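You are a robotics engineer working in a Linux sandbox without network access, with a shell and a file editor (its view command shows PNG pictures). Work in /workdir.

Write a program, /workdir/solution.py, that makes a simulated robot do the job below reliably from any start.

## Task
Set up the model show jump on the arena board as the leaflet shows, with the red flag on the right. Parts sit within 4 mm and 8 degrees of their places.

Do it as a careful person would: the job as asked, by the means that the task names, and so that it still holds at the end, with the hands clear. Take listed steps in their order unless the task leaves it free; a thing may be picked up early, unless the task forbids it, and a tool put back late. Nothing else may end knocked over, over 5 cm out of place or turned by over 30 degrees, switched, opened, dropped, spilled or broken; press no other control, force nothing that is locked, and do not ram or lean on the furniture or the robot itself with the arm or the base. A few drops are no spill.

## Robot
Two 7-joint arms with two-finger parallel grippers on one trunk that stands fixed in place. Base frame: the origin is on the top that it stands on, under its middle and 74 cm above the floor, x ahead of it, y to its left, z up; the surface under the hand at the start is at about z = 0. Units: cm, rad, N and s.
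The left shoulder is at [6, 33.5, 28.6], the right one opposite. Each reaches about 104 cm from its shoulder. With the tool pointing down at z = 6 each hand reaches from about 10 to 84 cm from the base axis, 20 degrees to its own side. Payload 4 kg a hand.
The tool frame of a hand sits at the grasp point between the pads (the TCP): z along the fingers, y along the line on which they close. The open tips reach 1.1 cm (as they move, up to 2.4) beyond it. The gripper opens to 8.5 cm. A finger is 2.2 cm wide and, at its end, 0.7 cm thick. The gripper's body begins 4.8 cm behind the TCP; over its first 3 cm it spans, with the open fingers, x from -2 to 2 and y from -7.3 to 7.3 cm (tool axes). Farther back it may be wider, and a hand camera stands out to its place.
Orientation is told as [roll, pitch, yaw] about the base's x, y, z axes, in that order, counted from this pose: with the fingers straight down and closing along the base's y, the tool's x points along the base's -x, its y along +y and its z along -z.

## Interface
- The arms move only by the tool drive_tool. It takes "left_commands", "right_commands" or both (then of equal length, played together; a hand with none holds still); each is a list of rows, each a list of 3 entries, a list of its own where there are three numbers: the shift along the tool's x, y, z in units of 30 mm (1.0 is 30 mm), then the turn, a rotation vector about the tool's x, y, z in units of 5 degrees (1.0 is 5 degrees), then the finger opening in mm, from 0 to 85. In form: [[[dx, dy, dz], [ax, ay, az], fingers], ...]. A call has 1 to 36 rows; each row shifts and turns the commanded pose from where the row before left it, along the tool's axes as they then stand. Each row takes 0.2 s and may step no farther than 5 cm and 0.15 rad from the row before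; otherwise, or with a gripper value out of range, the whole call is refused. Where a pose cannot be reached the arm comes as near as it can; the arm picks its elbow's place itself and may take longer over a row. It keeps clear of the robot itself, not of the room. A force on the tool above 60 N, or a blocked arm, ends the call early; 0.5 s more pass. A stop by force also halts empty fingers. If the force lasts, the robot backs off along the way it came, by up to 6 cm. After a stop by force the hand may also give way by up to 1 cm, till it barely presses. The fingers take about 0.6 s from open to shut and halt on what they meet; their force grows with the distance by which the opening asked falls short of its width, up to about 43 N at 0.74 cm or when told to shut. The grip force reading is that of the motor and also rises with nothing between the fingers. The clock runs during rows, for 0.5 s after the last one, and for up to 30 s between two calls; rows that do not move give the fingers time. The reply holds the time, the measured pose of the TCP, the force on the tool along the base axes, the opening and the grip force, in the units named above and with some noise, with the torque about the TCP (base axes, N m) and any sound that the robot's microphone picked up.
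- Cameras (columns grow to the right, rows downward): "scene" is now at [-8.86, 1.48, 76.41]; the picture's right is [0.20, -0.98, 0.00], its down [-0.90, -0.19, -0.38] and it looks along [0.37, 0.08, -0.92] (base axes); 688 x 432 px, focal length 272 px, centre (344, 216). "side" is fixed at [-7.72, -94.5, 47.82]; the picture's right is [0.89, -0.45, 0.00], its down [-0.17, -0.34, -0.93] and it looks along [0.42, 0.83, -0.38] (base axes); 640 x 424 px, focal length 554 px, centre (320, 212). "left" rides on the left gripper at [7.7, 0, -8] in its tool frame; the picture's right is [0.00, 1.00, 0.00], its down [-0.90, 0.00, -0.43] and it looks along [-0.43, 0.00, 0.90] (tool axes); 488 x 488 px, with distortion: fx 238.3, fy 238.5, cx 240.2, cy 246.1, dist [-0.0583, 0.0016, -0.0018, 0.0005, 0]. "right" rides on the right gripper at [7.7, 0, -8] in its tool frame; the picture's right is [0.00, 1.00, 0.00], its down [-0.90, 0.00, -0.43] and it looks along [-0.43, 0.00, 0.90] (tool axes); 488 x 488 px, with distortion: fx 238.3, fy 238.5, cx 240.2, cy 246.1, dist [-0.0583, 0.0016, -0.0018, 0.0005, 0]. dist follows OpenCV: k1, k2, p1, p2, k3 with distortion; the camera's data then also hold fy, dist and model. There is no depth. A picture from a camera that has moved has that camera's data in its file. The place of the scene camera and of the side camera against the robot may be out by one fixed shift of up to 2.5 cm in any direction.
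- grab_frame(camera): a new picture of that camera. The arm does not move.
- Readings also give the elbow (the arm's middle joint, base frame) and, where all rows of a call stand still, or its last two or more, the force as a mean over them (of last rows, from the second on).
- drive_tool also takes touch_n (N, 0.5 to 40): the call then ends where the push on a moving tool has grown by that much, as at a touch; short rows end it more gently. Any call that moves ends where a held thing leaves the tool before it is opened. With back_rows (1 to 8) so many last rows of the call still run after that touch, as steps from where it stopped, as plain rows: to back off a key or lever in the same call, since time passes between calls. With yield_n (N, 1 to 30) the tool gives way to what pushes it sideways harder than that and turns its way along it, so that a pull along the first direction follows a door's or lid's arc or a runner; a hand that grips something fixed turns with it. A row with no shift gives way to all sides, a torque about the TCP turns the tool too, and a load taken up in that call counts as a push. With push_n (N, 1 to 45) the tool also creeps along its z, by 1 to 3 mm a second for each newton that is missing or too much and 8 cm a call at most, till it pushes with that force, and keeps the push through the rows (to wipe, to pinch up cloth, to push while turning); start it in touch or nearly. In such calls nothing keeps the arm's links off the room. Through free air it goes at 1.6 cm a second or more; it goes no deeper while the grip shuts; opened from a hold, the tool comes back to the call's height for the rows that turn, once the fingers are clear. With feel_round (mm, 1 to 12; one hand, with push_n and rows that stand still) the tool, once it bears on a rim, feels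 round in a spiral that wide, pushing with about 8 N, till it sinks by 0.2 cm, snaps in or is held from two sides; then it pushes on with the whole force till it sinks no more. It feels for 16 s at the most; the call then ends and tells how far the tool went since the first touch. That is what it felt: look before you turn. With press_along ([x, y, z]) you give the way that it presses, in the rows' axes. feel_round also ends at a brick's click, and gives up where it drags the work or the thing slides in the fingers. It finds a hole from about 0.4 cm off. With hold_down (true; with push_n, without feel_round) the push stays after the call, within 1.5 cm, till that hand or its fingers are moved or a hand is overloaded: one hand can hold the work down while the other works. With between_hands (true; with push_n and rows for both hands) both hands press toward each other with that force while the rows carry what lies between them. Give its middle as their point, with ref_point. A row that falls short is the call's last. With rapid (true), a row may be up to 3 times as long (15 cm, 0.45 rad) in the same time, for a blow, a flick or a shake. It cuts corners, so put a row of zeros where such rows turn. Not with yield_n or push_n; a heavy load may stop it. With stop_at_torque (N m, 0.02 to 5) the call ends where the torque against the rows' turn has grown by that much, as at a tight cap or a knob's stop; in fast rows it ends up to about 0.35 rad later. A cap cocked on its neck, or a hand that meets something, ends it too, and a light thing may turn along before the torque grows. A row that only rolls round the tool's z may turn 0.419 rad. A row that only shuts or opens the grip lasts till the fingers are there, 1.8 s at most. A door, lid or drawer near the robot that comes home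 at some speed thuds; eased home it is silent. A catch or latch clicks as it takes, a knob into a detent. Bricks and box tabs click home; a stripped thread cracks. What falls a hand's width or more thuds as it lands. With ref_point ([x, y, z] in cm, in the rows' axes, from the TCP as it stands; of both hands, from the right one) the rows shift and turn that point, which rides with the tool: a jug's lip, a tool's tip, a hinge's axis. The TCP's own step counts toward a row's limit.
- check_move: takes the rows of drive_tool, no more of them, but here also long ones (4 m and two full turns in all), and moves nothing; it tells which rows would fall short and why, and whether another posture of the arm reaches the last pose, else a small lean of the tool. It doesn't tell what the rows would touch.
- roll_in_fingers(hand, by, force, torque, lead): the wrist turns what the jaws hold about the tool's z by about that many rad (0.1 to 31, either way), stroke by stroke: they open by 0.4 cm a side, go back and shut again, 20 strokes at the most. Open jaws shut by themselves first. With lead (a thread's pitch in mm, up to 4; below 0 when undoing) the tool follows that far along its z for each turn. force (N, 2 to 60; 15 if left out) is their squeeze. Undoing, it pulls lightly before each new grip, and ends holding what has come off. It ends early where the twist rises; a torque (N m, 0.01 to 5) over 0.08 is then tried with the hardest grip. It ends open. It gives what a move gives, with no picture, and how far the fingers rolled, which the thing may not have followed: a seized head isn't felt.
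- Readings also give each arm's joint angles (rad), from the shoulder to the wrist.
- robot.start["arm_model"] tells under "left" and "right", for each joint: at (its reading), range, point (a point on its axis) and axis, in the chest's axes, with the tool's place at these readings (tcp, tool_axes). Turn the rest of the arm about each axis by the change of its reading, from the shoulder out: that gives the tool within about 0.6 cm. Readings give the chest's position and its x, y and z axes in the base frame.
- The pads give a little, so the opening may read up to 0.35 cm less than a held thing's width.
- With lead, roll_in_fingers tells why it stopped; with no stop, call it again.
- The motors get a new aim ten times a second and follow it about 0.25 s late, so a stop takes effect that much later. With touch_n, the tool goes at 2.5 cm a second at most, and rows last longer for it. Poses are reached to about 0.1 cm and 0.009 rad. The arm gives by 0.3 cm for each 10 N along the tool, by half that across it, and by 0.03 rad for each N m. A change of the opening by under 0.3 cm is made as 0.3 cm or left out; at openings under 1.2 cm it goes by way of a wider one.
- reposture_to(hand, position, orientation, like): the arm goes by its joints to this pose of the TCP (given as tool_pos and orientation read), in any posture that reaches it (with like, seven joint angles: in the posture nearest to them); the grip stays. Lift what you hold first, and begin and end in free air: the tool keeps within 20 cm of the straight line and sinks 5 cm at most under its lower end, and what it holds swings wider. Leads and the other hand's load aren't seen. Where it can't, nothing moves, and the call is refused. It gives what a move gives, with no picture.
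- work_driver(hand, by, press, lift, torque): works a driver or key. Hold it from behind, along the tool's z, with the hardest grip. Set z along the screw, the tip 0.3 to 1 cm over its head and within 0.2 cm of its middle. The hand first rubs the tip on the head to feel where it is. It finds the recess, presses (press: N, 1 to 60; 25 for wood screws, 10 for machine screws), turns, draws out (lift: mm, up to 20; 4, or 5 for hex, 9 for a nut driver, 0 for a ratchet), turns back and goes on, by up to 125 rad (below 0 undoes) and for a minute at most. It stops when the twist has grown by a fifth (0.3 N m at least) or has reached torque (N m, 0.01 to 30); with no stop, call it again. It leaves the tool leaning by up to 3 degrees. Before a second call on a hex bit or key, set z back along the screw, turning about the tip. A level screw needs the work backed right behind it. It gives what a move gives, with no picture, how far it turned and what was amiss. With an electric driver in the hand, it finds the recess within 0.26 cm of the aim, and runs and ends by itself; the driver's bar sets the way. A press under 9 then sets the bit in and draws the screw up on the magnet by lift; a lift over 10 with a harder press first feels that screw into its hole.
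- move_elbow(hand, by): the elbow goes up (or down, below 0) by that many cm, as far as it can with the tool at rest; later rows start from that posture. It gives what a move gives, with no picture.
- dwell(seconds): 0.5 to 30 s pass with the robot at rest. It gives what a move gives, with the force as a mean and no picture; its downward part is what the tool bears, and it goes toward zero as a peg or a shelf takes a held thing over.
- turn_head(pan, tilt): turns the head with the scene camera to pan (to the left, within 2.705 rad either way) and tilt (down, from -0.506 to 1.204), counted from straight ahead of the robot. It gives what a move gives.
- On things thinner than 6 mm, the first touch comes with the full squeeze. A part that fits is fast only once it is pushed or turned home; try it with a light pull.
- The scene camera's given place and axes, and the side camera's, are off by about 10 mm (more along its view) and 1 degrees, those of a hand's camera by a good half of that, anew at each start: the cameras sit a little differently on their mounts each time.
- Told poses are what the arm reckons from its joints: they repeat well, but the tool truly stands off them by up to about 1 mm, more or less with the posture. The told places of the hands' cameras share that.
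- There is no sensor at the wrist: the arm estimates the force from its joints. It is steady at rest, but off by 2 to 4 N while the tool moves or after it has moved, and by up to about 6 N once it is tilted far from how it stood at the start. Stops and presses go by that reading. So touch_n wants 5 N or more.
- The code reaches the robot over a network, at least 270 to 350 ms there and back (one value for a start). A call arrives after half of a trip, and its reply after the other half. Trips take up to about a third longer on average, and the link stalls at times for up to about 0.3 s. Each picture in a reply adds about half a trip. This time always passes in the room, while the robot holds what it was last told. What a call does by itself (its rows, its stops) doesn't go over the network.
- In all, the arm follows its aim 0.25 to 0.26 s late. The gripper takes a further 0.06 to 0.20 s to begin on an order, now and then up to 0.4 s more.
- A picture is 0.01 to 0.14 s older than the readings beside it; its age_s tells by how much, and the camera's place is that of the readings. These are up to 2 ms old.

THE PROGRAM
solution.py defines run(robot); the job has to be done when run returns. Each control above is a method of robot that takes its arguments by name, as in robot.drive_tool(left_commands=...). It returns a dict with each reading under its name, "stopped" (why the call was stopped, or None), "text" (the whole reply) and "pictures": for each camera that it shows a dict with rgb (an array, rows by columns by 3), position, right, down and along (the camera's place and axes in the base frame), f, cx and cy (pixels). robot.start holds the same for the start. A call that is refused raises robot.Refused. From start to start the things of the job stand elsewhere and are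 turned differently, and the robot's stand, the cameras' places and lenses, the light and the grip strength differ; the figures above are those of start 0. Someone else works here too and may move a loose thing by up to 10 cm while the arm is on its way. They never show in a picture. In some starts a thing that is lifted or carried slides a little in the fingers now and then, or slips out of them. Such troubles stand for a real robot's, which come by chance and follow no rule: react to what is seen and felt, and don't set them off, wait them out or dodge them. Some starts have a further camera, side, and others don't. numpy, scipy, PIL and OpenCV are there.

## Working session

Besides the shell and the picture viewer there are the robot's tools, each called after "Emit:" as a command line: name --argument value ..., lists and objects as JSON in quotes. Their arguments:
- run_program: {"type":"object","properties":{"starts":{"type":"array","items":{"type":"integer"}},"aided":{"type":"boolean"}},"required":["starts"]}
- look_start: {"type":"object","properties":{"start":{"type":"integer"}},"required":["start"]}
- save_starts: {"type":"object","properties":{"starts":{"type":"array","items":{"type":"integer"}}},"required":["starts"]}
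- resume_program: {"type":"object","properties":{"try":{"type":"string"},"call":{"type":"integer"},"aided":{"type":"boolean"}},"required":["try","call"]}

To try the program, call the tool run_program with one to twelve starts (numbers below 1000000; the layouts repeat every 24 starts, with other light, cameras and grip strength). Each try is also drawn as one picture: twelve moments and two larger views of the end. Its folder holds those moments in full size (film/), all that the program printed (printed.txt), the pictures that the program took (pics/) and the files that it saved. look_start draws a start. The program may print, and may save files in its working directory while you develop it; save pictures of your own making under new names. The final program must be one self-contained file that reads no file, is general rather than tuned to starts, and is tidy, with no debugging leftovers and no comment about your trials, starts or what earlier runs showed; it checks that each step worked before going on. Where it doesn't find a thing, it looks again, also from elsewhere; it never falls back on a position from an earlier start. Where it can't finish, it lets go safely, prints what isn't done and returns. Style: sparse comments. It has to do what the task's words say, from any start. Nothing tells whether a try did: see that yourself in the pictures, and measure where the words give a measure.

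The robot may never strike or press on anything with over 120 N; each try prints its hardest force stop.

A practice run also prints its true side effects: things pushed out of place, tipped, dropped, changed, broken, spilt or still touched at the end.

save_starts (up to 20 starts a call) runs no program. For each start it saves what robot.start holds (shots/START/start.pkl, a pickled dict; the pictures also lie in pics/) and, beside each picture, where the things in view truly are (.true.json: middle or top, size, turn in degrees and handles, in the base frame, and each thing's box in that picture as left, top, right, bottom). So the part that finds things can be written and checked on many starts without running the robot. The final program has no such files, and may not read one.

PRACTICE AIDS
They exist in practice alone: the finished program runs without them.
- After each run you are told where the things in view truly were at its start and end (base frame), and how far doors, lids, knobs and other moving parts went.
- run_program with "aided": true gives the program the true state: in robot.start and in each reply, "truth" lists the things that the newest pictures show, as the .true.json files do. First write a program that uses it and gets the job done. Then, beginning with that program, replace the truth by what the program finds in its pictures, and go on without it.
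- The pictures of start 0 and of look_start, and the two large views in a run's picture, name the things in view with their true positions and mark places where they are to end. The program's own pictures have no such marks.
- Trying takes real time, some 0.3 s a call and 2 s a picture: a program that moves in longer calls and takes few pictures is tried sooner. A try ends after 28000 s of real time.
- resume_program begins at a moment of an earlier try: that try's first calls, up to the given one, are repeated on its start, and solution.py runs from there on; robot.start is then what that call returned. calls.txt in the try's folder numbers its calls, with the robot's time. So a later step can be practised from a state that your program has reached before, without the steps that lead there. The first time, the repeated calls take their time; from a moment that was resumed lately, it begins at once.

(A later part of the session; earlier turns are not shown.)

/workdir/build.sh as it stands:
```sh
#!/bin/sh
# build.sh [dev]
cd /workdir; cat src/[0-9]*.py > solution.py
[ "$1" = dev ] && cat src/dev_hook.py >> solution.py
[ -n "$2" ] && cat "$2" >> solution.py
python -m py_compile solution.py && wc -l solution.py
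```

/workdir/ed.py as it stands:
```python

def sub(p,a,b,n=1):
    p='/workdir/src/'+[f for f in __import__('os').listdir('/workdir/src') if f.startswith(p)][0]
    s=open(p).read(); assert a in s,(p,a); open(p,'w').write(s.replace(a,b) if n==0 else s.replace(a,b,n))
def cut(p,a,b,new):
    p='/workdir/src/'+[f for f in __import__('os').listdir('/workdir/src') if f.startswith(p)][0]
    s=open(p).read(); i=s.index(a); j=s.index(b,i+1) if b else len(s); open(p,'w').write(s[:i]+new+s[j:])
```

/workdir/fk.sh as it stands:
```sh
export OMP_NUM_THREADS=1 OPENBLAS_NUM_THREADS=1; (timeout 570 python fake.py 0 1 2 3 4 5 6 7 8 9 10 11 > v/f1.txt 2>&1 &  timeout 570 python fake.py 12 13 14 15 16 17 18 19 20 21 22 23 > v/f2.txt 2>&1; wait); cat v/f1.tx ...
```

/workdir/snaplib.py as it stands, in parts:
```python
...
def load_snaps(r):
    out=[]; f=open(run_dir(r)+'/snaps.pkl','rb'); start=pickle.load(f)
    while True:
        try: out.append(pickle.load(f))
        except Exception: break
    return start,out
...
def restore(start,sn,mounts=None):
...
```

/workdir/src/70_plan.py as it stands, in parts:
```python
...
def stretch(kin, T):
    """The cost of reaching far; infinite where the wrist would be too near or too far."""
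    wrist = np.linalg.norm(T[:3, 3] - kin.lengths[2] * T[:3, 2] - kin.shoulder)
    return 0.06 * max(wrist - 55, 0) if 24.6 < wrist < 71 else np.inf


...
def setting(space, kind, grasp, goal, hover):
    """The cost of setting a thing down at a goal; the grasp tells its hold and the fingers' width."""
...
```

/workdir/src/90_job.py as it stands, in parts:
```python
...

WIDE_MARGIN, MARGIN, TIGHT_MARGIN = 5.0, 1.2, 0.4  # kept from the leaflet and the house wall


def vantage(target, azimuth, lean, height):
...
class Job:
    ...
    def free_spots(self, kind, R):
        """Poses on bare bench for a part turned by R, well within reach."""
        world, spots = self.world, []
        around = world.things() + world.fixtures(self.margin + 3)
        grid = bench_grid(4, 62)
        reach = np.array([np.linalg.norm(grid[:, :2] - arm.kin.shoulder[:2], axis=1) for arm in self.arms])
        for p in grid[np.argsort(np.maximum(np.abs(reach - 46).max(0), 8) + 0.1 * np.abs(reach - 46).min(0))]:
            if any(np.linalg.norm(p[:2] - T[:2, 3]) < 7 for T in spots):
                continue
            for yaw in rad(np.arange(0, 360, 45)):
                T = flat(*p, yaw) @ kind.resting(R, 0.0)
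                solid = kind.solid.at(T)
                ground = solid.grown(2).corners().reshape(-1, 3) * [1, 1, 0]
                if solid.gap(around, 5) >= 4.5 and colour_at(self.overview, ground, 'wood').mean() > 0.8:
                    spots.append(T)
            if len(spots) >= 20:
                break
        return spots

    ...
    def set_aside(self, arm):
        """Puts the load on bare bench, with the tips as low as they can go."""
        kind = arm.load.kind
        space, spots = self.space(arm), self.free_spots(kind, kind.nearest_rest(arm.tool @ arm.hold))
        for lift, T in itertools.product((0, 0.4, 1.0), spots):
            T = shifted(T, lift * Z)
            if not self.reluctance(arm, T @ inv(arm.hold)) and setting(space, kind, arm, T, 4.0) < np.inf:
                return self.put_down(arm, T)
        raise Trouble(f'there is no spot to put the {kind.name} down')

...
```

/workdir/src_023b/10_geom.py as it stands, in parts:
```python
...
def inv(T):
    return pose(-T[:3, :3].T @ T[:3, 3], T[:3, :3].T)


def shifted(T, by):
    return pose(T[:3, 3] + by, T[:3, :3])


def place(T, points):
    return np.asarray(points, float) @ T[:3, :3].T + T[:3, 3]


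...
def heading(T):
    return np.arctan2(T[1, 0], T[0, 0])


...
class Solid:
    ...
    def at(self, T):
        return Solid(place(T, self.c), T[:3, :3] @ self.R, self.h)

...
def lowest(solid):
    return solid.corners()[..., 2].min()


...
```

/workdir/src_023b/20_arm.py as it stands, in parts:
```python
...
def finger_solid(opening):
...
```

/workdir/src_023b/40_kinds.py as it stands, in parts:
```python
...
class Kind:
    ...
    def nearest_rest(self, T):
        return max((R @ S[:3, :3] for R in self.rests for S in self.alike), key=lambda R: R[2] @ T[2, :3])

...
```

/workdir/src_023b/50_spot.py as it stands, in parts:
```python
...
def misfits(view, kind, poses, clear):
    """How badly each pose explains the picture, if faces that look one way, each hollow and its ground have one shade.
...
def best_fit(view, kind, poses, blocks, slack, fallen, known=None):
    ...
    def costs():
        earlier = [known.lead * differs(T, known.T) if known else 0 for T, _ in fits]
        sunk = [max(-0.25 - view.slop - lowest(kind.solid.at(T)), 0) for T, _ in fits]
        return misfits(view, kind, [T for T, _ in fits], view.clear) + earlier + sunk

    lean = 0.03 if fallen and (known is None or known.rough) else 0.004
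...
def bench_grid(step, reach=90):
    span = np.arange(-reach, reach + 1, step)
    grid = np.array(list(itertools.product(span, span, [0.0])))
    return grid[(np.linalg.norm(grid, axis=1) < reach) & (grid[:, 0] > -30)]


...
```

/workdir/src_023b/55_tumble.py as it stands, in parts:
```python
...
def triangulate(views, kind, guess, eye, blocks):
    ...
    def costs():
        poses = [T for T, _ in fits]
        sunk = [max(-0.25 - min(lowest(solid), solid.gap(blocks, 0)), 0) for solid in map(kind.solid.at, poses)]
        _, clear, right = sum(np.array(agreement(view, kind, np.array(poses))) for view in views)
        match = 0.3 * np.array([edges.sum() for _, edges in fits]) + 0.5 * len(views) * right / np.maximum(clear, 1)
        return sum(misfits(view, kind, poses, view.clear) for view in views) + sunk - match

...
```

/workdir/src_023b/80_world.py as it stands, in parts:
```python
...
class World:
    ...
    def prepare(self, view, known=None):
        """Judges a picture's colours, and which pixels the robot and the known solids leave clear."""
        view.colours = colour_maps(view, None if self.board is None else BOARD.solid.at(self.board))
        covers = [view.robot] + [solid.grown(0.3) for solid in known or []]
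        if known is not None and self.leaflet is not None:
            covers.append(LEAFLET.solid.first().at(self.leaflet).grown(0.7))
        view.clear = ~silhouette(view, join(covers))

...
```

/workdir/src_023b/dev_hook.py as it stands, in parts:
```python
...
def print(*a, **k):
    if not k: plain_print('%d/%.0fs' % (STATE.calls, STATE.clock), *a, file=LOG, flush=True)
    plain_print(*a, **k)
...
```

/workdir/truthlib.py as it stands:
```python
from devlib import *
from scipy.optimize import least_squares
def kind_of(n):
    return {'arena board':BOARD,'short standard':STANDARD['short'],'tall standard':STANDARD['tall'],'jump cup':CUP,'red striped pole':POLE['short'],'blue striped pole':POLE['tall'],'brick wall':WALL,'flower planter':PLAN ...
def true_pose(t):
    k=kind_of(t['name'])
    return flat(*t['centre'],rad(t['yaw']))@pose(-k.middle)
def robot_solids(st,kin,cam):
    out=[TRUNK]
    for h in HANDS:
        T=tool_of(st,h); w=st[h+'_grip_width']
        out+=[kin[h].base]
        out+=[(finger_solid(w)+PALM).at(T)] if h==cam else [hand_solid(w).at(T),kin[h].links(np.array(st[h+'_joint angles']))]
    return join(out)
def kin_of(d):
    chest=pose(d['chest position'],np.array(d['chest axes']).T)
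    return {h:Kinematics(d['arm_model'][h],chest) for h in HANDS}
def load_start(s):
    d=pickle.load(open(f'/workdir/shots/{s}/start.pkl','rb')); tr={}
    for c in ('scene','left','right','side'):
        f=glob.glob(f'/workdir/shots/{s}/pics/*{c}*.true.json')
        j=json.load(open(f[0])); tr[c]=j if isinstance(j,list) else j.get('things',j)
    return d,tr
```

```bash
cd /workdir && export OMP_NUM_THREADS=1 && grep -n "OVER_ALL_PARTS\|TRUNK =" src/*.py | head -5; cat src/60_motion.py; cat src/40_kinds.py | sed -n 1,60p
```

```text
src/20_arm.py:26:TRUNK = join([drum(5.1, (0, 5.5)), drum(3.8, (5.5, 9.5)), box((-7, 7.6), 5.2, (9.0, 11.7)),
src/60_motion.py:7:OVER_LOW_PARTS, OVER_ALL_PARTS = 8.0, 19.0
src/90_job.py:46:        floor = OVER_ALL_PARTS if high or unknown else OVER_LOW_PARTS
src/90_job.py:100:            if lowest(hand) < OVER_ALL_PARTS + 1 or hand.gap(space.things, 3) < 3 or hand.gap(space.column, 1) < 1:


# ---------------------------------------------------------------- moving an arm

SWINGS = np.array([0, 0.4, -0.4, 0.8, -0.8])
FOLDED = np.array([-0.35, 0, 2.1, 0, 1.7])
OVER_LOW_PARTS, OVER_ALL_PARTS = 8.0, 19.0


def line(A, B, step):
    count = int(max(1, np.ceil(apart(A, B) / step), np.ceil(angle(A, B) / 0.12)))
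    return [between(A, B, (i + 1) / count) for i in range(count)]


def swept(solid, poses):
    return join([solid.at(T) for T in poses])


class Space:
    """What an arm keeps clear of: the things on the bench, fixtures with their margins, and on its way a floor."""

    def __init__(self, kin, things, fixtures, floor):
        self.kin, self.things, self.fixtures, self.floor = kin, things, fixtures, floor
        self.column = fixtures + kin.base.grown(0.8)

    def arm_gap(self, q):
        """The least room that the links have at rows of joint angles, beyond what they should."""
        ends, t = self.kin.bones(q), np.linspace(0, 1, 10)[:, None]
        points = ends[:, :-1, None] * (1 - t) + ends[:, 1:, None] * t
        radii = np.broadcast_to(LINK_RADII[:, None], points.shape[:-1]).ravel()
        tools = self.kin.chain(q)[0]
        upper_arm = (points[:, 0] - tools[:, None, :3, 3]) @ tools[:, :3, :3]
        points = points.reshape(-1, 3)
        return min((self.fixtures.distance(points) - radii).min(), (self.things.distance(points) - radii).min() - 2,
                   (points[:, 2] - radii).min() - 3, HAND_BODY.distance(upper_arm.reshape(-1, 3)).min() - LINK_RADII[0] - 1)

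    def arm_fits(self, q, room, slack=0.0):
        return self.kin.room(q).min() >= room and self.arm_gap(q) >= slack

    def postures(self, poses):
        """Joint angles that reach all the poses, for each swing of the elbow that does; the best first."""
        q, room = self.kin.solve(np.tile(poses, (len(SWINGS), 1, 1)), np.repeat(SWINGS, len(poses)))
        q, room = q.reshape(len(SWINGS), -1, 7), room.reshape(len(SWINGS), -1).min(1)
        costs = 0.5 * np.abs(SWINGS) + 4 * np.maximum(0.4 - room, 0) + 5 * np.maximum(np.abs(q[:, 0, 0]) - 2.1, 0)
        for i in np.argsort(costs):
            if room[i] > 0.12 and np.ptp(q[i], axis=0).max() < 1.6 and self.arm_fits(q[i], 0.12):
                yield q[i], costs[i]

    def joint_line(self, a, b, step):
        tools = self.kin.chain(np.linspace(a, b, 9))[0]
        count = max(max(apart(A, B) / step, angle(A, B) / 0.125) for A, B in zip(tools, tools[1:]))
        return np.linspace(a, b, 2 + int(max(8 * count, np.abs(b - a).max() / 0.14)))[1:]

    def detour(self, ups, downs, clear, trail):
        """Grows ways from both ends, through random and earlier postures, till two meet; gives their ends and the stops."""
        along, fold, spread = CHANCE.uniform([0, -0.5, 0.05], [1, 2, 0.6], (900, 3)).T[..., None]
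        stops = ups[0].q + along * (downs[0].q - ups[0].q)
        stops[:, 1:6] += np.clip(fold, 0, 1) * (FOLDED - stops[:, 1:6])
        stops += CHANCE.normal(0, spread * [1, 0.7, 1, 0.7, 1, 0.7, 2])
        trees = [[(end, [end.q]) for end in ends] for ends in (ups, downs)]
        for stop in filter(lambda stop: clear(stop, stop), [*stops[:60], *trail[::-1], *stops[60:]]):
            tries = [sorted(tree, key=lambda way: np.linalg.norm(way[1][-1] - stop))[:2] + tree[-1:] for tree in trees]
            ways = [first(way for way in some if clear(way[1][-1], stop)) for some in tries]
            if all(ways):
                return ways[0][0], ways[1][0], ways[0][1] + [stop] + ways[1][1][::-1]
            for tree, way in zip(trees, ways):
                tree += [(way[0], way[1] + [stop])] if way else []

    def route(self, q, start, q_goal, goal, solid, step, trail):
        """A way in three parts: poses up, legs of joint angles across, and poses down.

        An arm that is too stretched to rise above the floor climbs on its way.
        """
        slack = min(0, solid.at(start).gap(self.column, 0), self.arm_gap(q[None])) - 0.1
        steepest = max(-0.7, start[2, 2], goal[2, 2]) + 0.1

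        def rise(q, T, height, beside, above=2):
            lift = height - lowest(solid.at(T))
            poses = line(T, shifted(T, lift * Z), step) if lift > 0.3 else []
            if poses:
                rows, hands = self.kin.follow(q, poses), swept(solid, poses)
                if hands.gap(self.column, 0) < slack or hands.gap(self.things, 1) < beside or not self.arm_fits(rows, 0.03, slack):
                    return None
                q, T = rows[-1], poses[-1]
            return SimpleNamespace(poses=poses, q=q, T=T) if solid.at(T).gap(self.things, 2) >= above else None

        def clear(a, b):
            rows = self.joint_line(a, b, step)
            tools = self.kin.chain(rows)[0]
            if tools[:, 2, 2].max() > steepest or not self.arm_fits(rows, 0.03, slack):
                return False
            hands = swept(solid, tools)
            lows = hands.corners()[..., 2].reshape(len(tools), -1).min(1)
            slope = lowest(solid.at(ups[0].T)) + 0.3 * np.linalg.norm((tools - ups[0].T)[:, :3, 3], axis=1)
            return (lows > np.minimum(self.floor, slope)).all() and hands.gap(self.things, 2) >= 2 and hands.gap(self.column, 0) >= slack

        levels = [(rise(q, start, h, -np.inf), rise(q_goal, goal, h, 0.5)) for h in np.arange(self.floor + 1, 36, 3)]
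        ups, downs = ([end for end in ends if end] for ends in zip(*levels))
        ups = ups or [first(rise(q, start, h, -np.inf, -np.inf) for h in np.arange(35, -9, -1.5))]
        way = first((up, down, [up.q, down.q]) for up, down in levels if up and down and clear(up.q, down.q))
        way = way or downs and self.detour(ups, downs, clear, trail)
        if way:
            up, down, stops = way
            return up.poses, [self.joint_line(a, b, step) for a, b in zip(stops, stops[1:])], down.poses[::-1] + [goal]


class Arm:
    """One arm: what it was last told, what it reads and what it holds."""

    def __init__(self, robot, name):
        start = robot.start
        self.robot, self.name = robot, name
        self.kin = Kinematics(start['arm_model'][name], pose(start['chest position'], np.array(start['chest axes']).T))
        self.read(start)
        self.aim, self.opening, self.mount = self.tool, min(self.width, 8.5), np.eye(4)
        self.load = self.hold = self.rest = self.bound_for = None
        self.bumps, self.trail = 0, []

    def read(self, reply):
        R = Rotation.from_euler('xyz', reply[self.name + '_orientation']).as_matrix() @ DOWN
        self.tool = pose(reply[self.name + '_tool_pos'], R)
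        self.q = np.array(reply[self.name + '_joint angles'])
        self.width = reply[self.name + '_grip_width']
        self.force = np.array(reply[self.name + '_contact_force'])

    def body(self):
        return join([self.kin.base, self.kin.links(self.q), hand_solid(self.width).at(self.tool)])

    def carried(self):
        hand = hand_solid(self.width)
        return hand + self.load.kind.solid.at(self.hold) if self.load else hand

    def call(self, control, may_stop=False, **arguments):
        try:
            reply = getattr(self.robot, control)(**arguments)
        except self.robot.Refused as refusal:
            raise Trouble(f'{control} was refused: {refusal}')
        self.read(reply)
        if reply['stopped']:
            self.aim = pose(self.tool[:3, 3], self.aim[:3, :3])
        astray = apart(self.aim, self.tool) > 0.25 or angle(self.aim, self.tool) > rad(0.8)
        self.aim = between(self.aim, self.tool, 1.0 if astray else 0.3)
        if self.load and self.width < self.opening + 0.25:
            raise Trouble(f'the {self.load.kind.name} slipped out of the fingers')
        if reply['stopped'] and not may_stop:
            self.bumps += 1
            raise (Trouble if self.bumps < 3 else Halt)(f"the {self.name} arm {reply['stopped']}")
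        return bool(reply['stopped'])

    def drive(self, poses, **options):
        """Runs rows through the poses; tells whether a touch ended them."""
        for i in range(0, len(poses), 36):
            batch = poses[i:i + 36]
            steps = [inv(A) @ B for A, B in zip([self.aim] + batch, batch)]
            rows = [[(S[:3, 3] / 3).tolist(), (rotvec(S[:3, :3]) / rad(5)).tolist(), float(10 * self.opening)] for S in steps]
            self.aim = batch[-1]
            if self.call('drive_tool', bool(options), **{self.name + '_commands': rows}, **options):
                return True
            if not options and (apart(self.tool, batch[-1]) > 1 or angle(self.tool, batch[-1]) > rad(4)):
                raise Trouble(f'the {self.name} arm fell short')
        return False

    def move(self, T, step=3.0, **options):
        return self.drive(line(self.aim, T, step), **options)

    def set_fingers(self, opening):
        self.opening = float(np.clip(opening, 0, 8.5))
        self.drive([self.aim] * 3)

    def reposture(self, like):
        self.aim = T = self.kin.chain(like[None])[0][0]
        turn = Rotation.from_matrix(T[:3, :3] @ DOWN).as_euler('xyz')
        self.call('reposture_to', hand=self.name, position=T[:3, 3].tolist(), orientation=turn.tolist(), like=like.tolist())

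    def travel(self, goal, space, onward=()):
        """Goes to a pose by a clear way, arriving in a posture that can go on to the onward poses."""
        solid, step = self.carried(), 3.2 if self.load else 4.5
        self.bound_for = onward[0] if onward else goal
        for q, _ in itertools.islice(space.postures(np.array([goal, *onward])), 2):
            way = space.route(self.q, self.aim, q[0], goal, solid, step, self.trail)
            if way:
                break
        else:
            raise Trouble(f'no clear way for the {self.name} arm')
        up, legs, down = way
        stops = [q for leg in legs for q in leg[::-6][::-1]]
        self.trail = self.trail[-60:] + [legs[0][0], *stops]
        poses = up + up[-1:] + list(self.kin.chain(np.vstack(legs))[0]) + down
        ahead = [T for A, B in zip([goal, *onward], onward) for T in line(A, B, 3)]
        tracked = self.kin.follow(self.q, poses + ahead)
        slack = min(0, space.arm_gap(self.q[None])) - 0.1
        room = min(0.1, self.kin.room(self.q[None])[0] - 0.03)
        if abs(tracked[-1, 2]) < 1.1 and space.arm_fits(tracked, room, slack):
            self.drive(poses)
            return
        self.drive(up)
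        for q in stops:
            self.reposture(q)
        self.drive(down)


# ---------------------------------------------------------------- the things of the job

BOARD_TOP, SOCKET_FLOOR, RECESS_FLOOR, RACK_FLOOR, CRADLE_FLOOR = 1.8, 0.6, 1.3, 0.5, 1.2
SOCKET_X, SOCKET_Y, PLANTER_X, PLANTER_Y = 13.5, {'short': 0.0, 'tall': 6.2}, 5.0, -5.5
SHOULDER, POST_TOP = {'short': 7.5, 'tall': 10.5}, {'short': 12.2, 'tall': 16.2}
POLE_ON_CUP, FLAG_DEPTH = 0.9, 1.4
COLOURS = ('red', 'green', 'blue', 'white', 'black', 'board', 'bench', 'wood', 'other')
QUARTERS = [flat(0, 0, 0, k * np.pi / 2) for k in range(4)]
UPRIGHT, OVERTURNED = [np.eye(3)], [spin(X * np.pi)]
ON_PENNANT = [spin(Y * rad(68))]
ON_FACE, ON_END = ([spin(axis * s * np.pi / 2) for s in (1, -1)] for axis in (X, Y))


def grip(at, across, width, depth, cost=0.0):
    """Pads on both sides of a point; the tips pass it by depth."""
    return SimpleNamespace(at=np.array(at, float), across=across, width=width, depth=depth, cost=cost)


class Kind:
    """A sort of thing. Marks are coloured patches to spot it by; alike are the turns that leave it the same."""

    def __init__(self, name, shape, coats, step, marks=(), rests=UPRIGHT, grips=(), alike=QUARTERS[:1],
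                 levels=(), bulk=None, hollows=()):
        self.name, self.shape, self.coats, self.marks, self.hollows = name, shape, coats, marks, hollows
        self.rests, self.grips, self.alike, self.levels = rests, grips, alike, list(levels)
        self.solid = shape.solid if bulk is None else bulk
        self.corners = self.solid.corners().reshape(-1, 3)
        self.middle = (self.corners.min(0) + self.corners.max(0)) / 2
        self.foot = self.corners[self.corners[:, 2] < self.corners[:, 2].min() + 0.01]
        self.radius = np.linalg.norm(self.corners - self.middle, axis=1).max()
        self.long = np.ptp(self.corners, axis=0).argmax()
        self.paint(coats[0][1], step)

    def paint(self, body, step):
        """Points on the first coat's surface with their outward areas and colours; later coats cover earlier."""
        points, areas = [], []
        for c, R, h in zip(body.c, body.R, body.h):
            counts = np.ceil(2 * h / step).astype(int)
            for axis, side in itertools.product(range(3), (1, -1)):
                spans = [[side] if k == axis else (2 * np.arange(n) + 1) / n - 1 for k, n in enumerate(counts)]
                face = np.array(list(itertools.product(*spans))) * h @ R.T + c
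                points.append(face)
                areas.append(np.tile(side * R[:, axis] * 4 * h.prod() / h[axis] / len(face), (len(face), 1)))
        points, areas = np.vstack(points), np.vstack(areas)
        bare = ~body.holds(points + 0.02 * unit(areas))
        if len(self.rests) == 1 and not self.grips:
            bare &= unit(areas)[:, 2] > 0.3
        self.points, self.areas = points[bare].astype('f'), areas[bare].astype('f')
        self.colours = self.colour_of(self.points)

    def colour_of(self, points):
        colours = np.full(len(points), COLOURS.index(self.coats[0][0]))
        for colour, solid in self.coats[1:]:
            colours[solid.grown(0.01).holds(points)] = COLOURS.index(colour)
        return colours

    def nearest_rest(self, T):
        return max((R @ S[:3, :3] for R in self.rests for S in self.alike), key=lambda R: R[2] @ T[2, :3])
```

```bash
cd /workdir && export OMP_NUM_THREADS=1 && cat snaplib.py; cat src/dev_hook.py; grep -v "drive\|repos\|PIC\|observe" runs/043_start1404/log.txt | cut -c1-200 | tail -30
```

```text
from truthlib import *
KINDS={k.name:k for k in KIT}
def run_dir(r): return sorted(glob.glob('/workdir/runs/%03d_*'%r))[0] if isinstance(r,int) else r
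def load_snaps(r):
    out=[]; f=open(run_dir(r)+'/snaps.pkl','rb'); start=pickle.load(f)
    while True:
        try: out.append(pickle.load(f))
        except Exception: break
    return start,out
class Stub:
    class Refused(Exception): pass
    def __init__(s,start,sn): s.start=start; s.sn=sn
    def grab_frame(s,camera):
        pic=dict(s.sn['pic']); pic['rgb']=cv2.imdecode(pic['rgb'],-1); return {'pictures':{camera:pic}}
def restore(start,sn,mounts=None):
    job=Job(Stub(start,sn)); w=job.world
    w.board,w.house,w.leaflet,w.unseen=sn['board'],sn['house'],sn['leaflet'],sn['unseen']; w.stands=[Solid(*s) for s in sn['stands']]; w.emptied=[s.c[0,:2] for s in w.stands if len(s.c)==1]
    w.loose=[Thing(KINDS[k],T,e) for k,T,e,d in sn['loose']]
    for t,l in zip(w.loose,sn['loose']): t.doubt=l[3]
    for s in w.slots: s.filled=s.name in sn['filled']
    w.fallen={KINDS[k] for k in sn['fallen']}; job.scene_mount=(mounts or sn)['scene_mount']; job.margin=sn['margin']
    for a in job.arms:
        d=sn['arms'][a.name]
        for k in ('tool','aim','q','width','opening','mount','hold'): setattr(a,k,d[k])
        if mounts: a.mount=mounts['arms'][a.name]['mount']
        a.load=d['load'] and Thing(KINDS[d['load']],np.eye(4),0)
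        if w.house is not None: job.choose_rest(a)
        if sn['busy']==a.name: job.busy=a
    arm=None if sn['cam']=='scene' else job.arms[sn['cam']=='right']
    return job,arm,job.look(arm)
def truth_of(sn):
    return [(kind_of(t['name']),true_pose(t),t) for t in sn['truth'] or [] if kind_of(t['name']) and 'centre' in t]
def maps_im(v):
    pal=np.array([(0,0,255),(0,200,0),(255,0,0),(255,255,255),(0,0,0),(90,160,190),(60,120,170)],float)
    c=v.colours[...,:7]; im=(c@pal)/np.maximum(c.sum(2,keepdims=True),1)
    im[~v.clear]=im[~v.clear]*0.5+np.array([100,0,100])*0.5
    return im.astype(np.uint8)
def rgb_im(v): return v.rgb[...,::-1].astype(np.uint8).copy()
def fitsize(im,w,h):
    k=min(w/im.shape[1],h/im.shape[0]); r=cv2.resize(im,None,fx=k,fy=k,interpolation=cv2.INTER_AREA if k<1 else cv2.INTER_CUBIC)[:h,:w]
    o=np.zeros((h,w,3),np.uint8); o[:r.shape[0],:r.shape[1]]=r; return o
def draw(im,v,items,col=(255,255,0)):
    for k,T in items:
        for u in shown_edges(v,k.shape,inv(v.T)@T,None)[1]: im[int(round(u[1])),int(round(u[0]))]=col
    return im


# ---- development only: records every picture with the program's state, and logs the calls
import pickle, sys, time, traceback
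np.set_printoptions(precision=3, suppress=True, linewidth=200)
LOG, SNAP = open('log.txt', 'w'), open('snaps.pkl', 'wb')
STATE = SimpleNamespace(job=None, clock=0.0, calls=0, pics=0, reply=None)
MAX_CLOCK = 2600
def note(*a):
    print('%d/%.0fs' % (STATE.calls, STATE.clock), *a, file=LOG, flush=True)
def brief(T):
    return '%s y%.1f t%.1f' % (T[:3, 3].round(2), np.degrees(heading(T)), np.degrees(np.arccos(min(1, abs(T[2, 2])))))
def snapshot(job):
    w = job.world
    return dict(board=w.board, house=w.house, leaflet=w.leaflet, stands=[(s.c, s.R, s.h) for s in w.stands], unseen=w.unseen,
                loose=[(t.kind.name, t.T, t.error, t.doubt) for t in w.loose], leads=[t.lead for t in w.loose], rough=[t.rough for t in w.loose], filled=[s.name for s in w.slots if s.filled],
                fallen=[k.name for k in w.fallen], scene_mount=job.scene_mount, margin=job.margin, busy=job.busy and job.busy.name,
                arms={a.name: dict(tool=a.tool, aim=a.aim, q=a.q, width=a.width, opening=a.opening, mount=a.mount, hold=a.hold,
                                   load=a.load and a.load.kind.name) for a in job.arms})
class Recorder:
    def __init__(s, robot):
        s.robot, s.start, s.Refused = robot, robot.start, robot.Refused
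    def __getattr__(s, name):
        def call(**kw):
            try:
                r = getattr(s.robot, name)(**kw)
            except s.Refused as e:
                note(name, 'REFUSED', e); raise
            if r.get('clock', 0) > MAX_CLOCK: raise SystemExit('dev cap')
            STATE.calls += 1; STATE.clock = r.get('clock', STATE.clock)
            where = [f.name for f in traceback.extract_stack()[-9:-1] if f.name not in ('call', 'drive', 'look', 'wrapped', 'run', 'build', 'plain_run')]
            if name == 'grab_frame':
                pic = dict(r['pictures'][kw['camera']]); pic['rgb'] = cv2.imencode('.png', pic['rgb'])[1]
                pickle.dump(dict(snapshot(STATE.job), where=where, cam=kw['camera'], pic=pic, truth=r.get('truth'), call=STATE.calls), SNAP); SNAP.flush()
                note('PIC', STATE.pics, kw['camera'], '>'.join(where[-3:])); STATE.pics += 1
            elif name != 'turn_head':
                h = kw.get('hand') or ('left' if 'left_commands' in kw else 'right')
                T = pose(r[h + '_tool_pos'], Rotation.from_euler('xyz', r[h + '_orientation']).as_matrix() @ DOWN)
                a = STATE.job.arms[h == 'right']
                extra = r['text'] if 'feel_round' in kw or (r['stopped'] and 'as much as was asked' not in r['stopped']) or 'short' in r['text'] or 'sound' in r['text'] else ''
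                note('   ', name[:5], h[0], '>'.join(where[-2:]), len(kw.get(h + '_commands', [])), brief(T), 'err', (T - a.aim)[:3, 3].round(2), '%.2f' % np.degrees(angle(T, a.aim)),
                     'w', r[h + '_grip_width'], 'F', r[h + '_contact_force'], 'q', np.round(r[h + '_joint angles'], 1), 'TOUCH' if r['stopped'] else '', ' | '.join(l for l in extra.split('\n') if not l.startswith(('left_', 'right_', 'chest', 'head', 'clock')))[:700])
            return r
        return call
def logged(owner, name, tell):
    f = owner[name] if isinstance(owner, dict) else getattr(owner, name)
    def wrapped(*a, **k):
        t = time.process_time(); r = f(*a, **k)
        note(name, tell(r, *a), '(%.1fs)' % (time.process_time() - t)); return r
    owner.__setitem__(name, wrapped) if isinstance(owner, dict) else setattr(owner, name, wrapped)
logged(Job, 'push_clear', lambda r, j, t: (r, t.kind.name, brief(t.T)))
logged(Job, 'choose', lambda p, *a: p and (p.thing.kind.name, brief(p.thing.T), p.arm.name, 'w', p.grasp.width, brief(p.grasp.tool), getattr(p.goal, 'name', 'STAGE'), 'cost %.1f' % p.cost))
logged(World, 'observe', lambda r, w, v: ('lack', [k.name for k in w.lacking()], [(t.kind.name, brief(t.T), float(round(t.error, 2)), 'DOUBT' if t.doubt else float(round(t.lead, 2))) for t in w.loose if t.view is v or t.doubt]))
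logged(World, 'see_board', lambda T, *a: None if T is None else brief(T))
logged(World, 'see_slot', lambda r, w, v, b, s: (s.name, r))
logged(Job, 'standing_off', lambda r, *a: 'above %.2f beside %.2f' % r)
logged(Job, 'sight_slot', lambda T, j, p: (brief(T), 'off', (place(p.arm.tool @ p.arm.hold, (0, 0, 0)) - place(T @ p.arm.hold, (0, 0, 0))).round(2).tolist()))
logged(globals(), 'see_load', lambda r, v, arm, *a: ('score %.2f' % r[1], 'moved', (r[0] - arm.hold)[:3, 3].round(2).tolist(), np.degrees(rotvec(r[0][:3, :3] @ arm.hold[:3, :3].T)).round(1).tolist()))
logged(globals(), 'fit_mount', lambda r, *a: (r[0][:3, 3], np.degrees(rotvec(r[0][:3, :3])), brief(r[1])))
logged(globals(), 'find_board', lambda T, *a: None if T is None else brief(T))
logged(globals(), 'triangulate', lambda r, views, k, *a: (k.name, brief(r[0]), 'up %.2f' % r[0][2, 2], np.round(r[1].astype(float), 2).tolist(), 'lead %.2f' % r[2]))
logged(globals(), 'likeness', lambda r, *a: len(r.points))
plain_fit_hold = fit_hold
def fit_hold(view, arm, hold, shapes, blocks):
    r = plain_fit_hold(view, arm, hold, shapes, blocks)
    if len(shapes) == 1: note('grip fit %.2f' % r[1], 'moved', (r[0] - hold)[:3, 3].round(2), np.degrees(rotvec(r[0][:3, :3] @ hold[:3, :3].T)).round(1))
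    return r
plain_init, plain_run, plain_print = Job.__init__, run, print
def init(self, robot):
    STATE.job = self; plain_init(self, robot)
Job.__init__ = init
def print(*a, **k):
    if not k: plain_print('%d/%.0fs' % (STATE.calls, STATE.clock), *a, file=LOG, flush=True)
    plain_print(*a, **k)
def run(robot):
    t = time.time()
    pickle.dump({k: v for k, v in robot.start.items() if k != 'pictures'}, SNAP)
    plain_run(Recorder(robot))
    print('sim %.0f s, real %.0f s, %d pictures' % (STATE.clock, time.time() - t, STATE.pics))
346/950s sight_slot ('[30.86  2.51 10.46] y90.0 t15.4', 'off', [0.03, 0.02, 2.15]) (0.9s)
348/955s see_load ('score 0.67', 'moved', [-0.03, 0.01, -0.03], [-0.0, 3.1, -0.0]) (0.7s)
348/955s see_board [30.87  2.02  0.05] y-90.3 t0.0 (0.1s)
348/955s sight_slot ('[30.84  2.47 10.4 ] y89.8 t18.5', 'off', [-0.04, 0.13, 0.67]) (0.9s)
348/955s standing_off above 0.82 beside 0.17 (0.0s)
350/959s see_load ('score 0.65', 'moved', [-0.01, 0.0, -0.02], [0.0, -0.1, 0.1]) (0.7s)
350/959s see_board [30.87  2.03  0.04] y-90.2 t0.0 (0.1s)
350/959s sight_slot ('[30.84  2.48 10.37] y89.9 t18.4', 'off', [0.02, -0.12, 2.27]) (0.9s)
352/964s see_load ('score 0.66', 'moved', [-0.03, -0.02, -0.01], [-0.0, 3.2, -0.0]) (0.7s)
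352/964s see_board [30.86  2.02  0.04] y-90.3 t0.0 (0.1s)
352/964s sight_slot ('[30.86  2.57 10.31] y89.9 t21.7', 'off', [0.03, -0.04, 0.67]) (0.8s)
352/964s standing_off above 0.82 beside 0.03 (0.0s)
354/967s see_load ('score 0.69', 'moved', [0.01, 0.04, -0.04], [0.0, -0.0, 0.0]) (0.7s)
354/967s see_board [30.88  2.    0.02] y-90.2 t0.1 (0.1s)
354/967s sight_slot ('[30.83  2.53 10.26] y89.9 t21.6', 'off', [-0.04, 0.03, 2.21]) (0.9s)
356/972s see_load ('score 0.65', 'moved', [-0.0, -0.0, -0.07], [0.0, 3.2, 0.1]) (0.7s)
356/972s see_board [30.87  2.01  0.06] y-90.3 t0.0 (0.1s)
356/972s sight_slot ('[30.82  2.58 10.2 ] y90.0 t24.9', 'off', [0.08, 0.03, 0.67]) (0.9s)
356/972s standing_off above 0.82 beside 0.10 (0.0s)
357/975s Trying again: the red pole has slid too far in the fingers.
357/975s Trying again: there is no spot to put the red pole down.
357/975s Trying again: there is no spot to put the red pole down.
357/975s Trying again: there is no spot to put the red pole down.
357/975s Trying again: there is no spot to put the red pole down.
357/975s Trying again: there is no spot to put the red pole down.
357/975s Trying again: there is no spot to put the red pole down.
357/975s Trying again: there is no spot to put the red pole down.
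357/975s Stopping: there is no spot to put the red pole down.
362/992s Not done: the red pole, the blue pole, the red flag, the white flag.
362/992s sim 992 s, real 2079 s, 114 pictures
```

```bash
cd /workdir && export OMP_NUM_THREADS=1 && cat > e3.py <<'EOF'
from snaplib import *
start,sns=load_snaps('/workdir/runs/043_start1404')
i=max(i for i,s in enumerate(sns) if any(a['load'] for a in s['arms'].values()))
job,arm,view=restore(start,sns[i])
ov=max(j for j,s in enumerate(sns[:i]) if s['cam']=='scene')
j2,_,o=restore(start,sns[ov]); j2.world.prepare(o); job.overview=o
kind=arm.load.kind; print(i,kind.name,arm.hold.round(2),arm.width)
spots=job.free_spots(kind,kind.nearest_rest(arm.tool@arm.hold)); print(len(spots))
space=job.space(arm)
for T in spots:
    print(T[:3,3].round(),round(np.degrees(heading(T))),[round(setting(space,kind,arm,shifted(T,l*Z),4.0),1) for l in (0,.4,1,1.6,2.2)], round(stretch(arm.kin,T@inv(arm.hold)),1), round(lowest(finger_solid(arm.width+.8).at(T@inv(arm.hold))),2))
EOF
python e3.py
```

```text
113 red pole [[-0.93 -0.   -0.37 -0.04]
 [-0.    1.   -0.    0.04]
 [ 0.37 -0.   -0.93  1.35]
 [ 0.    0.    0.    1.  ]] 1.16
22
[14. -2.  1.] 90 [inf, inf, inf, inf, inf] 0.0 -0.8
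[14. -2.  1.] -90 [inf, inf, inf, inf, inf] inf -0.8
[14.  6.  1.] 90 [inf, inf, inf, inf, inf] 0.0 -0.8
[14.  6.  1.] -90 [inf, inf, inf, inf, inf] inf -0.8
[ 30. -22.   1.] 0 [inf, inf, inf, np.float64(0.0), np.float64(0.0)] 0.1 -0.8
[ 30. -22.   1.] 180 [inf, inf, inf, np.float64(0.2), np.float64(0.3)] 0.6 -0.8
[ 14. -10.   1.] 90 [inf, inf, inf, inf, inf] 0.0 -0.8
[ 14. -10.   1.] -90 [inf, inf, inf, np.float64(0.2), np.float64(0.2)] 0.0 -0.8
[  6. -10.   1.] 45 [inf, inf, inf, np.float64(0.0), np.float64(0.0)] 0.0 -0.8
[  6. -10.   1.] -135 [inf, inf, inf, inf, inf] 0.0 -0.8
[ 6. 10.  1.] 135 [inf, inf, inf, inf, inf] 0.0 -0.8
[ 6. 10.  1.] -45 [inf, inf, inf, inf, inf] inf -0.8
[ 30. -30.   1.] 0 [inf, inf, inf, inf, inf] 0.6 -0.8
[ 30. -30.   1.] 135 [inf, inf, inf, inf, inf] inf -0.8
[ 30. -30.   1.] 180 [inf, inf, inf, inf, inf] inf -0.8
[ 30. -30.   1.] -45 [inf, inf, inf, np.float64(0.0), np.float64(0.0)] 0.1 -0.8
[ 18. -18.   1.] 135 [inf, inf, inf, np.float64(0.4), np.float64(0.5)] 0.5 -0.8
[ 18. -18.   1.] -45 [inf, inf, inf, np.float64(0.0), np.float64(0.0)] 0.0 -0.8
[ 38. -34.   1.] 45 [inf, inf, inf, inf, inf] inf -0.8
[ 38. -34.   1.] 90 [inf, inf, inf, inf, inf] inf -0.8
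[ 38. -34.   1.] -135 [inf, inf, inf, inf, inf] inf -0.8
[ 38. -34.   1.] -90 [inf, inf, inf, np.float64(0.0), np.float64(0.0)] 0.5 -0.8
```

```bash
cd /workdir && export OMP_NUM_THREADS=1 && python - <<'EOF'
from ed import *
sub('90',"itertools.product((0, 0.4, 1.0), spots)","itertools.product((0, 0.4, 1.0, 1.6, 2.2), spots)")
sub('50',"""        return misfits(view, kind, [T for T, _ in fits], view.clear) + earlier + sunk
""","""        match = 0.7 * fallen * np.array([edges for _, edges in fits])
        return misfits(view, kind, [T for T, _ in fits], view.clear) + earlier + sunk - match
""")
sub('55',"match = 0.3 * np.array","match = 0.7 * np.array")
sub('90',"""        grid = bench_grid(4, 62)
""","""        grid = bench_grid(4, 62)
        grid = grid if world.house is None else grid[place(inv(world.house), grid)[:, 1] > 14 - BENCH_DEPTH]
""")
sub('90',"""WIDE_MARGIN, MARGIN, TIGHT_MARGIN = 5.0, 1.2, 0.4  # kept from the leaflet and the house wall
""","""WIDE_MARGIN, MARGIN, TIGHT_MARGIN = 5.0, 1.2, 0.4  # kept from the leaflet and the house wall
BENCH_DEPTH = 85.0
""")
sub('90','"""Poses on bare bench for a part turned by R, well within reach."""','"""Poses on bare bench for a part turned by R, well within reach and away from the edge."""')
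EOF
cat devlib.py | head -20; sh fk.sh 2>&1 | cut -c1-220
```

```text
import pickle,time,glob,json,sys
for _f in sorted(glob.glob('/workdir/src/[0-9]*.py')): exec(compile(open(_f).read(),_f,'exec'))
np.set_printoptions(precision=3,suppress=True,linewidth=160)
def tool_of(st,h): return pose(st[h+'_tool_pos'],Rotation.from_euler('xyz',st[h+'_orientation']).as_matrix()@DOWN)
def overlay(view,items,centre=None,half=None,size=600,gamma=1.0,flip=True,blocks=None):
    """items: (shape,T,colour)"""
    pts=[shown_edges(view,s,inv(view.T)@T,None if blocks is None else blocks.at(inv(view.T)))[1] for s,T,c in items]
    allp=np.vstack(pts) if pts else np.zeros((0,2))
    if centre is None: centre=(allp.min(0)+allp.max(0))/2 if len(allp) else view.size/2
    if half is None: half=np.ptp(allp,axis=0).max()/2+12 if len(allp) else 200
    k=size/(2*half); s=-1 if flip else 1
    A=np.array([[s*k,0,size/2-s*k*centre[0]],[0,s*k,size/2-s*k*centre[1]]])
    im=cv2.warpAffine((255*(view.rgb[...,::-1]/255)**gamma).astype(np.uint8),A,(size,size),flags=cv2.INTER_CUBIC)
    for p,(sh,T,c) in zip(pts,items):
        for u in p@A[:,:2].T+A[:,2]: cv2.circle(im,(int(u[0]*16),int(u[1]*16)),16,c,-1,cv2.LINE_AA,4)
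    return im
def sheet(ims,n,name='v/a.png'):
    ims=list(ims)
    while len(ims)%n: ims.append(ims[0]*0)
    cv2.imwrite('/workdir/'+name,np.vstack([np.hstack(ims[i:i+n]) for i in range(0,len(ims),n)]))
0 done sim 520 cpu 8 room 0.13 rest [  1. -59.] wall:l0 plan:r0* plan:r0* stan:l0* stan:l0 stan:l0 stan:l0 cup:l0 cup:r0* cup:r0 cup:r12 pole:r0 pole:r0 flag:r0 flag:r0
1 done sim 438 cpu 8 room 0.12 rest [  1. -59.] wall:r0 plan:r0 plan:r0 stan:l0 stan:l0 stan:l0 stan:l0 cup:l0 cup:l0* cup:l0 cup:l12 pole:l0 pole:l0 flag:l0 flag:l0
2 done sim 509 cpu 16 room 0.11 rest [ 30. -24.] wall:l0 plan:r0 plan:r12 stan:l0 stan:l45(c3.3) stan:l0 stan:l12 cup:l0* cup:l0 cup:l12* cup>STAGE:l24(c6.3)[8s] cup:l37 pole:l0 pole:l0 flag:l0 flag:l12
3 done sim 467 cpu 8 room 0.12 rest [  1. -59.] wall:l0 plan:l0 plan:r0 stan:l0* stan:l12 stan:l0 stan:l24 cup:l0 cup:l0 cup:r0 cup:r37 pole:l12 pole:l0 flag:l0 flag:l12*
4 done sim 466 cpu 8 room 0.10 rest [  1. -59.] wall:l12 plan:r0 plan:r0 stan:l0 stan:l0 stan:l0 stan:l0 cup:l0* cup:l0 cup:l0 cup:l24(c3.7)* pole:l0 pole:l0* flag:l0 flag:l0
5 done sim 475 cpu 11 room 0.12 rest [  1. -59.] wall:l0 plan:l0 plan:l12 stan:l0 stan:l0 stan:l0 stan:l0 cup:l0 cup:l0 cup:l12 cup:l0 pole:l24 pole:l12 flag:r0* flag>STAGE:r37(c5.1) flag:l0
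6 done sim 504 cpu 9 room 0.10 rest [  1. -59.] wall:l0 plan:l0 plan:r24* stan:l0 stan:l0 stan:l0 stan:l0 cup:l0 cup:l0* cup:r0 cup:r12 pole:l12 pole:l12 flag:r0* flag:r12
7 done sim 488 cpu 11 room 0.11 rest [  1. -59.] wall:l0 plan:r0 plan:r24 stan:l0 stan:l0 stan:l0 stan:l0 cup:l0 cup:r0 cup:r0 cup:r12 pole:l24(c3.1) pole:l12 flag:l0 flag:l0
8 done sim 471 cpu 8 room 0.10 rest [  1. -59.] wall:r0 plan:r0 plan:r0 stan:l0* stan:l0 stan:l0 stan:l0 cup:l0 cup:r0 cup:r0 cup:r0 pole:l12 pole:l12 flag:r0* flag:l0*
9 done sim 454 cpu 8 room 0.10 rest [  1. -59.] wall:r0 plan:r0 plan:l0 stan:l0 stan:l0 stan:l0 stan:l0 cup:r0 cup:r0 cup:l12 cup:r37(c3.1) pole:r0 pole:r0 flag:r12 flag:r0
10 done sim 458 cpu 8 room 0.10 rest [  1. -59.] wall:l0 plan:r0* plan:r0 stan:l0 stan:l0 stan:l0 stan:l0 cup:l0* cup:l0 cup:l0 cup:l12 pole:l0 pole:l0 flag:l0 flag:l0*
11 done sim 476 cpu 8 room 0.11 rest [  1. -59.] wall:l0 plan:l0 plan:l0 stan:l0 stan:l0 stan:l0 stan:l0* cup:l0 cup:l0 cup:l0 cup:r0* pole:r24(c3.1) pole:l12* flag:l0 flag:r0
12 done sim 491 cpu 16 room 0.13 rest [  1. -59.] wall:l24 plan:l0* plan:l24 stan:l0* stan:l0 stan:l0 stan:l0 cup:l0* cup:r0* cup:r0 cup:r0 pole:l12 pole:l0 flag:r0 flag:r0
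13 done sim 444 cpu 11 room 0.11 rest [  1. -59.] wall:r24 plan:r12 plan:r12 stan:r0 stan:r0 stan:r0 stan:r0 cup:r0 cup:r0 cup:r24 cup:r37(c3.7)* pole:r0 pole:r0 flag:r0 flag:r0
14 done sim 501 cpu 17 room 0.10 rest [  1. -59.] wall:l12 plan:l0 plan>STAGE:r24(c4.3)[7s] plan:l0 stan:l0 stan:l0 stan:l0 stan:l12 cup:l0* cup:l0 cup:l12 cup:l12(c4.0)* pole:l12 pole:l12 flag:l0* flag:l0
15 done sim 467 cpu 16 room 0.11 rest [ 30. -24.] flag>STAGE:r37(c3.3) wall:l0 plan:l12 plan:r0* stan:l0 stan:l0 stan:l0 stan:l0 cup:l0 cup:l0 cup:r0 cup:r12 pole:l0 pole:l0 flag:l0 flag:l37(c4.1)
16 done sim 514 cpu 17 room 0.11 rest [  1. -59.] wall:r12 plan:r0 plan:l0 stan:l0 stan:l0 stan:l0 stan:l0 cup:l0 cup:l0 cup:r0 cup:r0 pole:r12 pole:l12 flag:r0* flag>STAGE:r45(c6.8) flag:l0*
17 done sim 420 cpu 9 room 0.11 rest [  1. -59.] wall:l0 plan:l0 plan:l12(c3.0) stan:l0 stan:l0 stan:l0 stan:l0 cup:l0* cup:l0 cup:l0 cup:l0 pole:l12 pole:l0* flag:l0 flag:l0
18 done sim 522 cpu 27 room 0.09 rest [  1. -59.] wall:l0 plan:r0 plan:r0 stan:l0 stan:l37(c4.9)* stan:l0 stan:l24 cup:l0 cup:l0 cup:r0* cup>STAGE:r12(c4.7)[16s] cup:r24 pole:l12* pole:l0 flag:l0 flag:l24*
19 done sim 485 cpu 9 room 0.10 rest [  1. -59.] wall:r0 plan:r0 plan:r12 stan:l0 stan:l12 stan:l0* stan:l24* cup:l0* cup:l0 cup:l12 cup:l37 pole:l0* pole:l0* flag:r12* flag:r0
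20 done sim 461 cpu 18 room 0.10 rest [  1. -59.] wall:r0 plan:r0 plan:r0 stan:l0 stan:l12 stan:l0 stan:l12 cup:l0 cup:l0 cup:l12 cup>STAGE:l0(c4.1)[9s] cup:l24 pole:l0 pole:l12 flag:l12 flag:l0
21 done sim 545 cpu 10 room 0.11 rest [  1. -59.] wall:l0 plan:l0 plan:r0 stan:l0 stan:l0* stan:l0* stan:l0 cup:l0* cup:r0* cup:r0 cup:l12 pole:r12 pole:r12 flag:r0 flag:r0
22 done sim 473 cpu 11 room 0.11 rest [  1. -59.] wall:l12 plan:r0 plan:r0 stan:l0 stan:l12 stan:l0 stan:l0 cup:l0 cup:l0 cup:l12 cup:r0 pole:l12 pole:l12 flag:r0 flag:l12
23 done sim 469 cpu 10 room 0.13 rest [ 30. -24.] wall:l0* plan:l0 plan:r24(c3.2)* stan:l0 stan:l0 stan:l0 stan:l12* cup:l0 cup:l0 cup:l0 cup:l24 pole:l0 pole:l0 flag:l0 flag:l12*
```

```bash
cd /workdir && cp -r src src_024 && ./build.sh dev
```

```text
2601 solution.py
```

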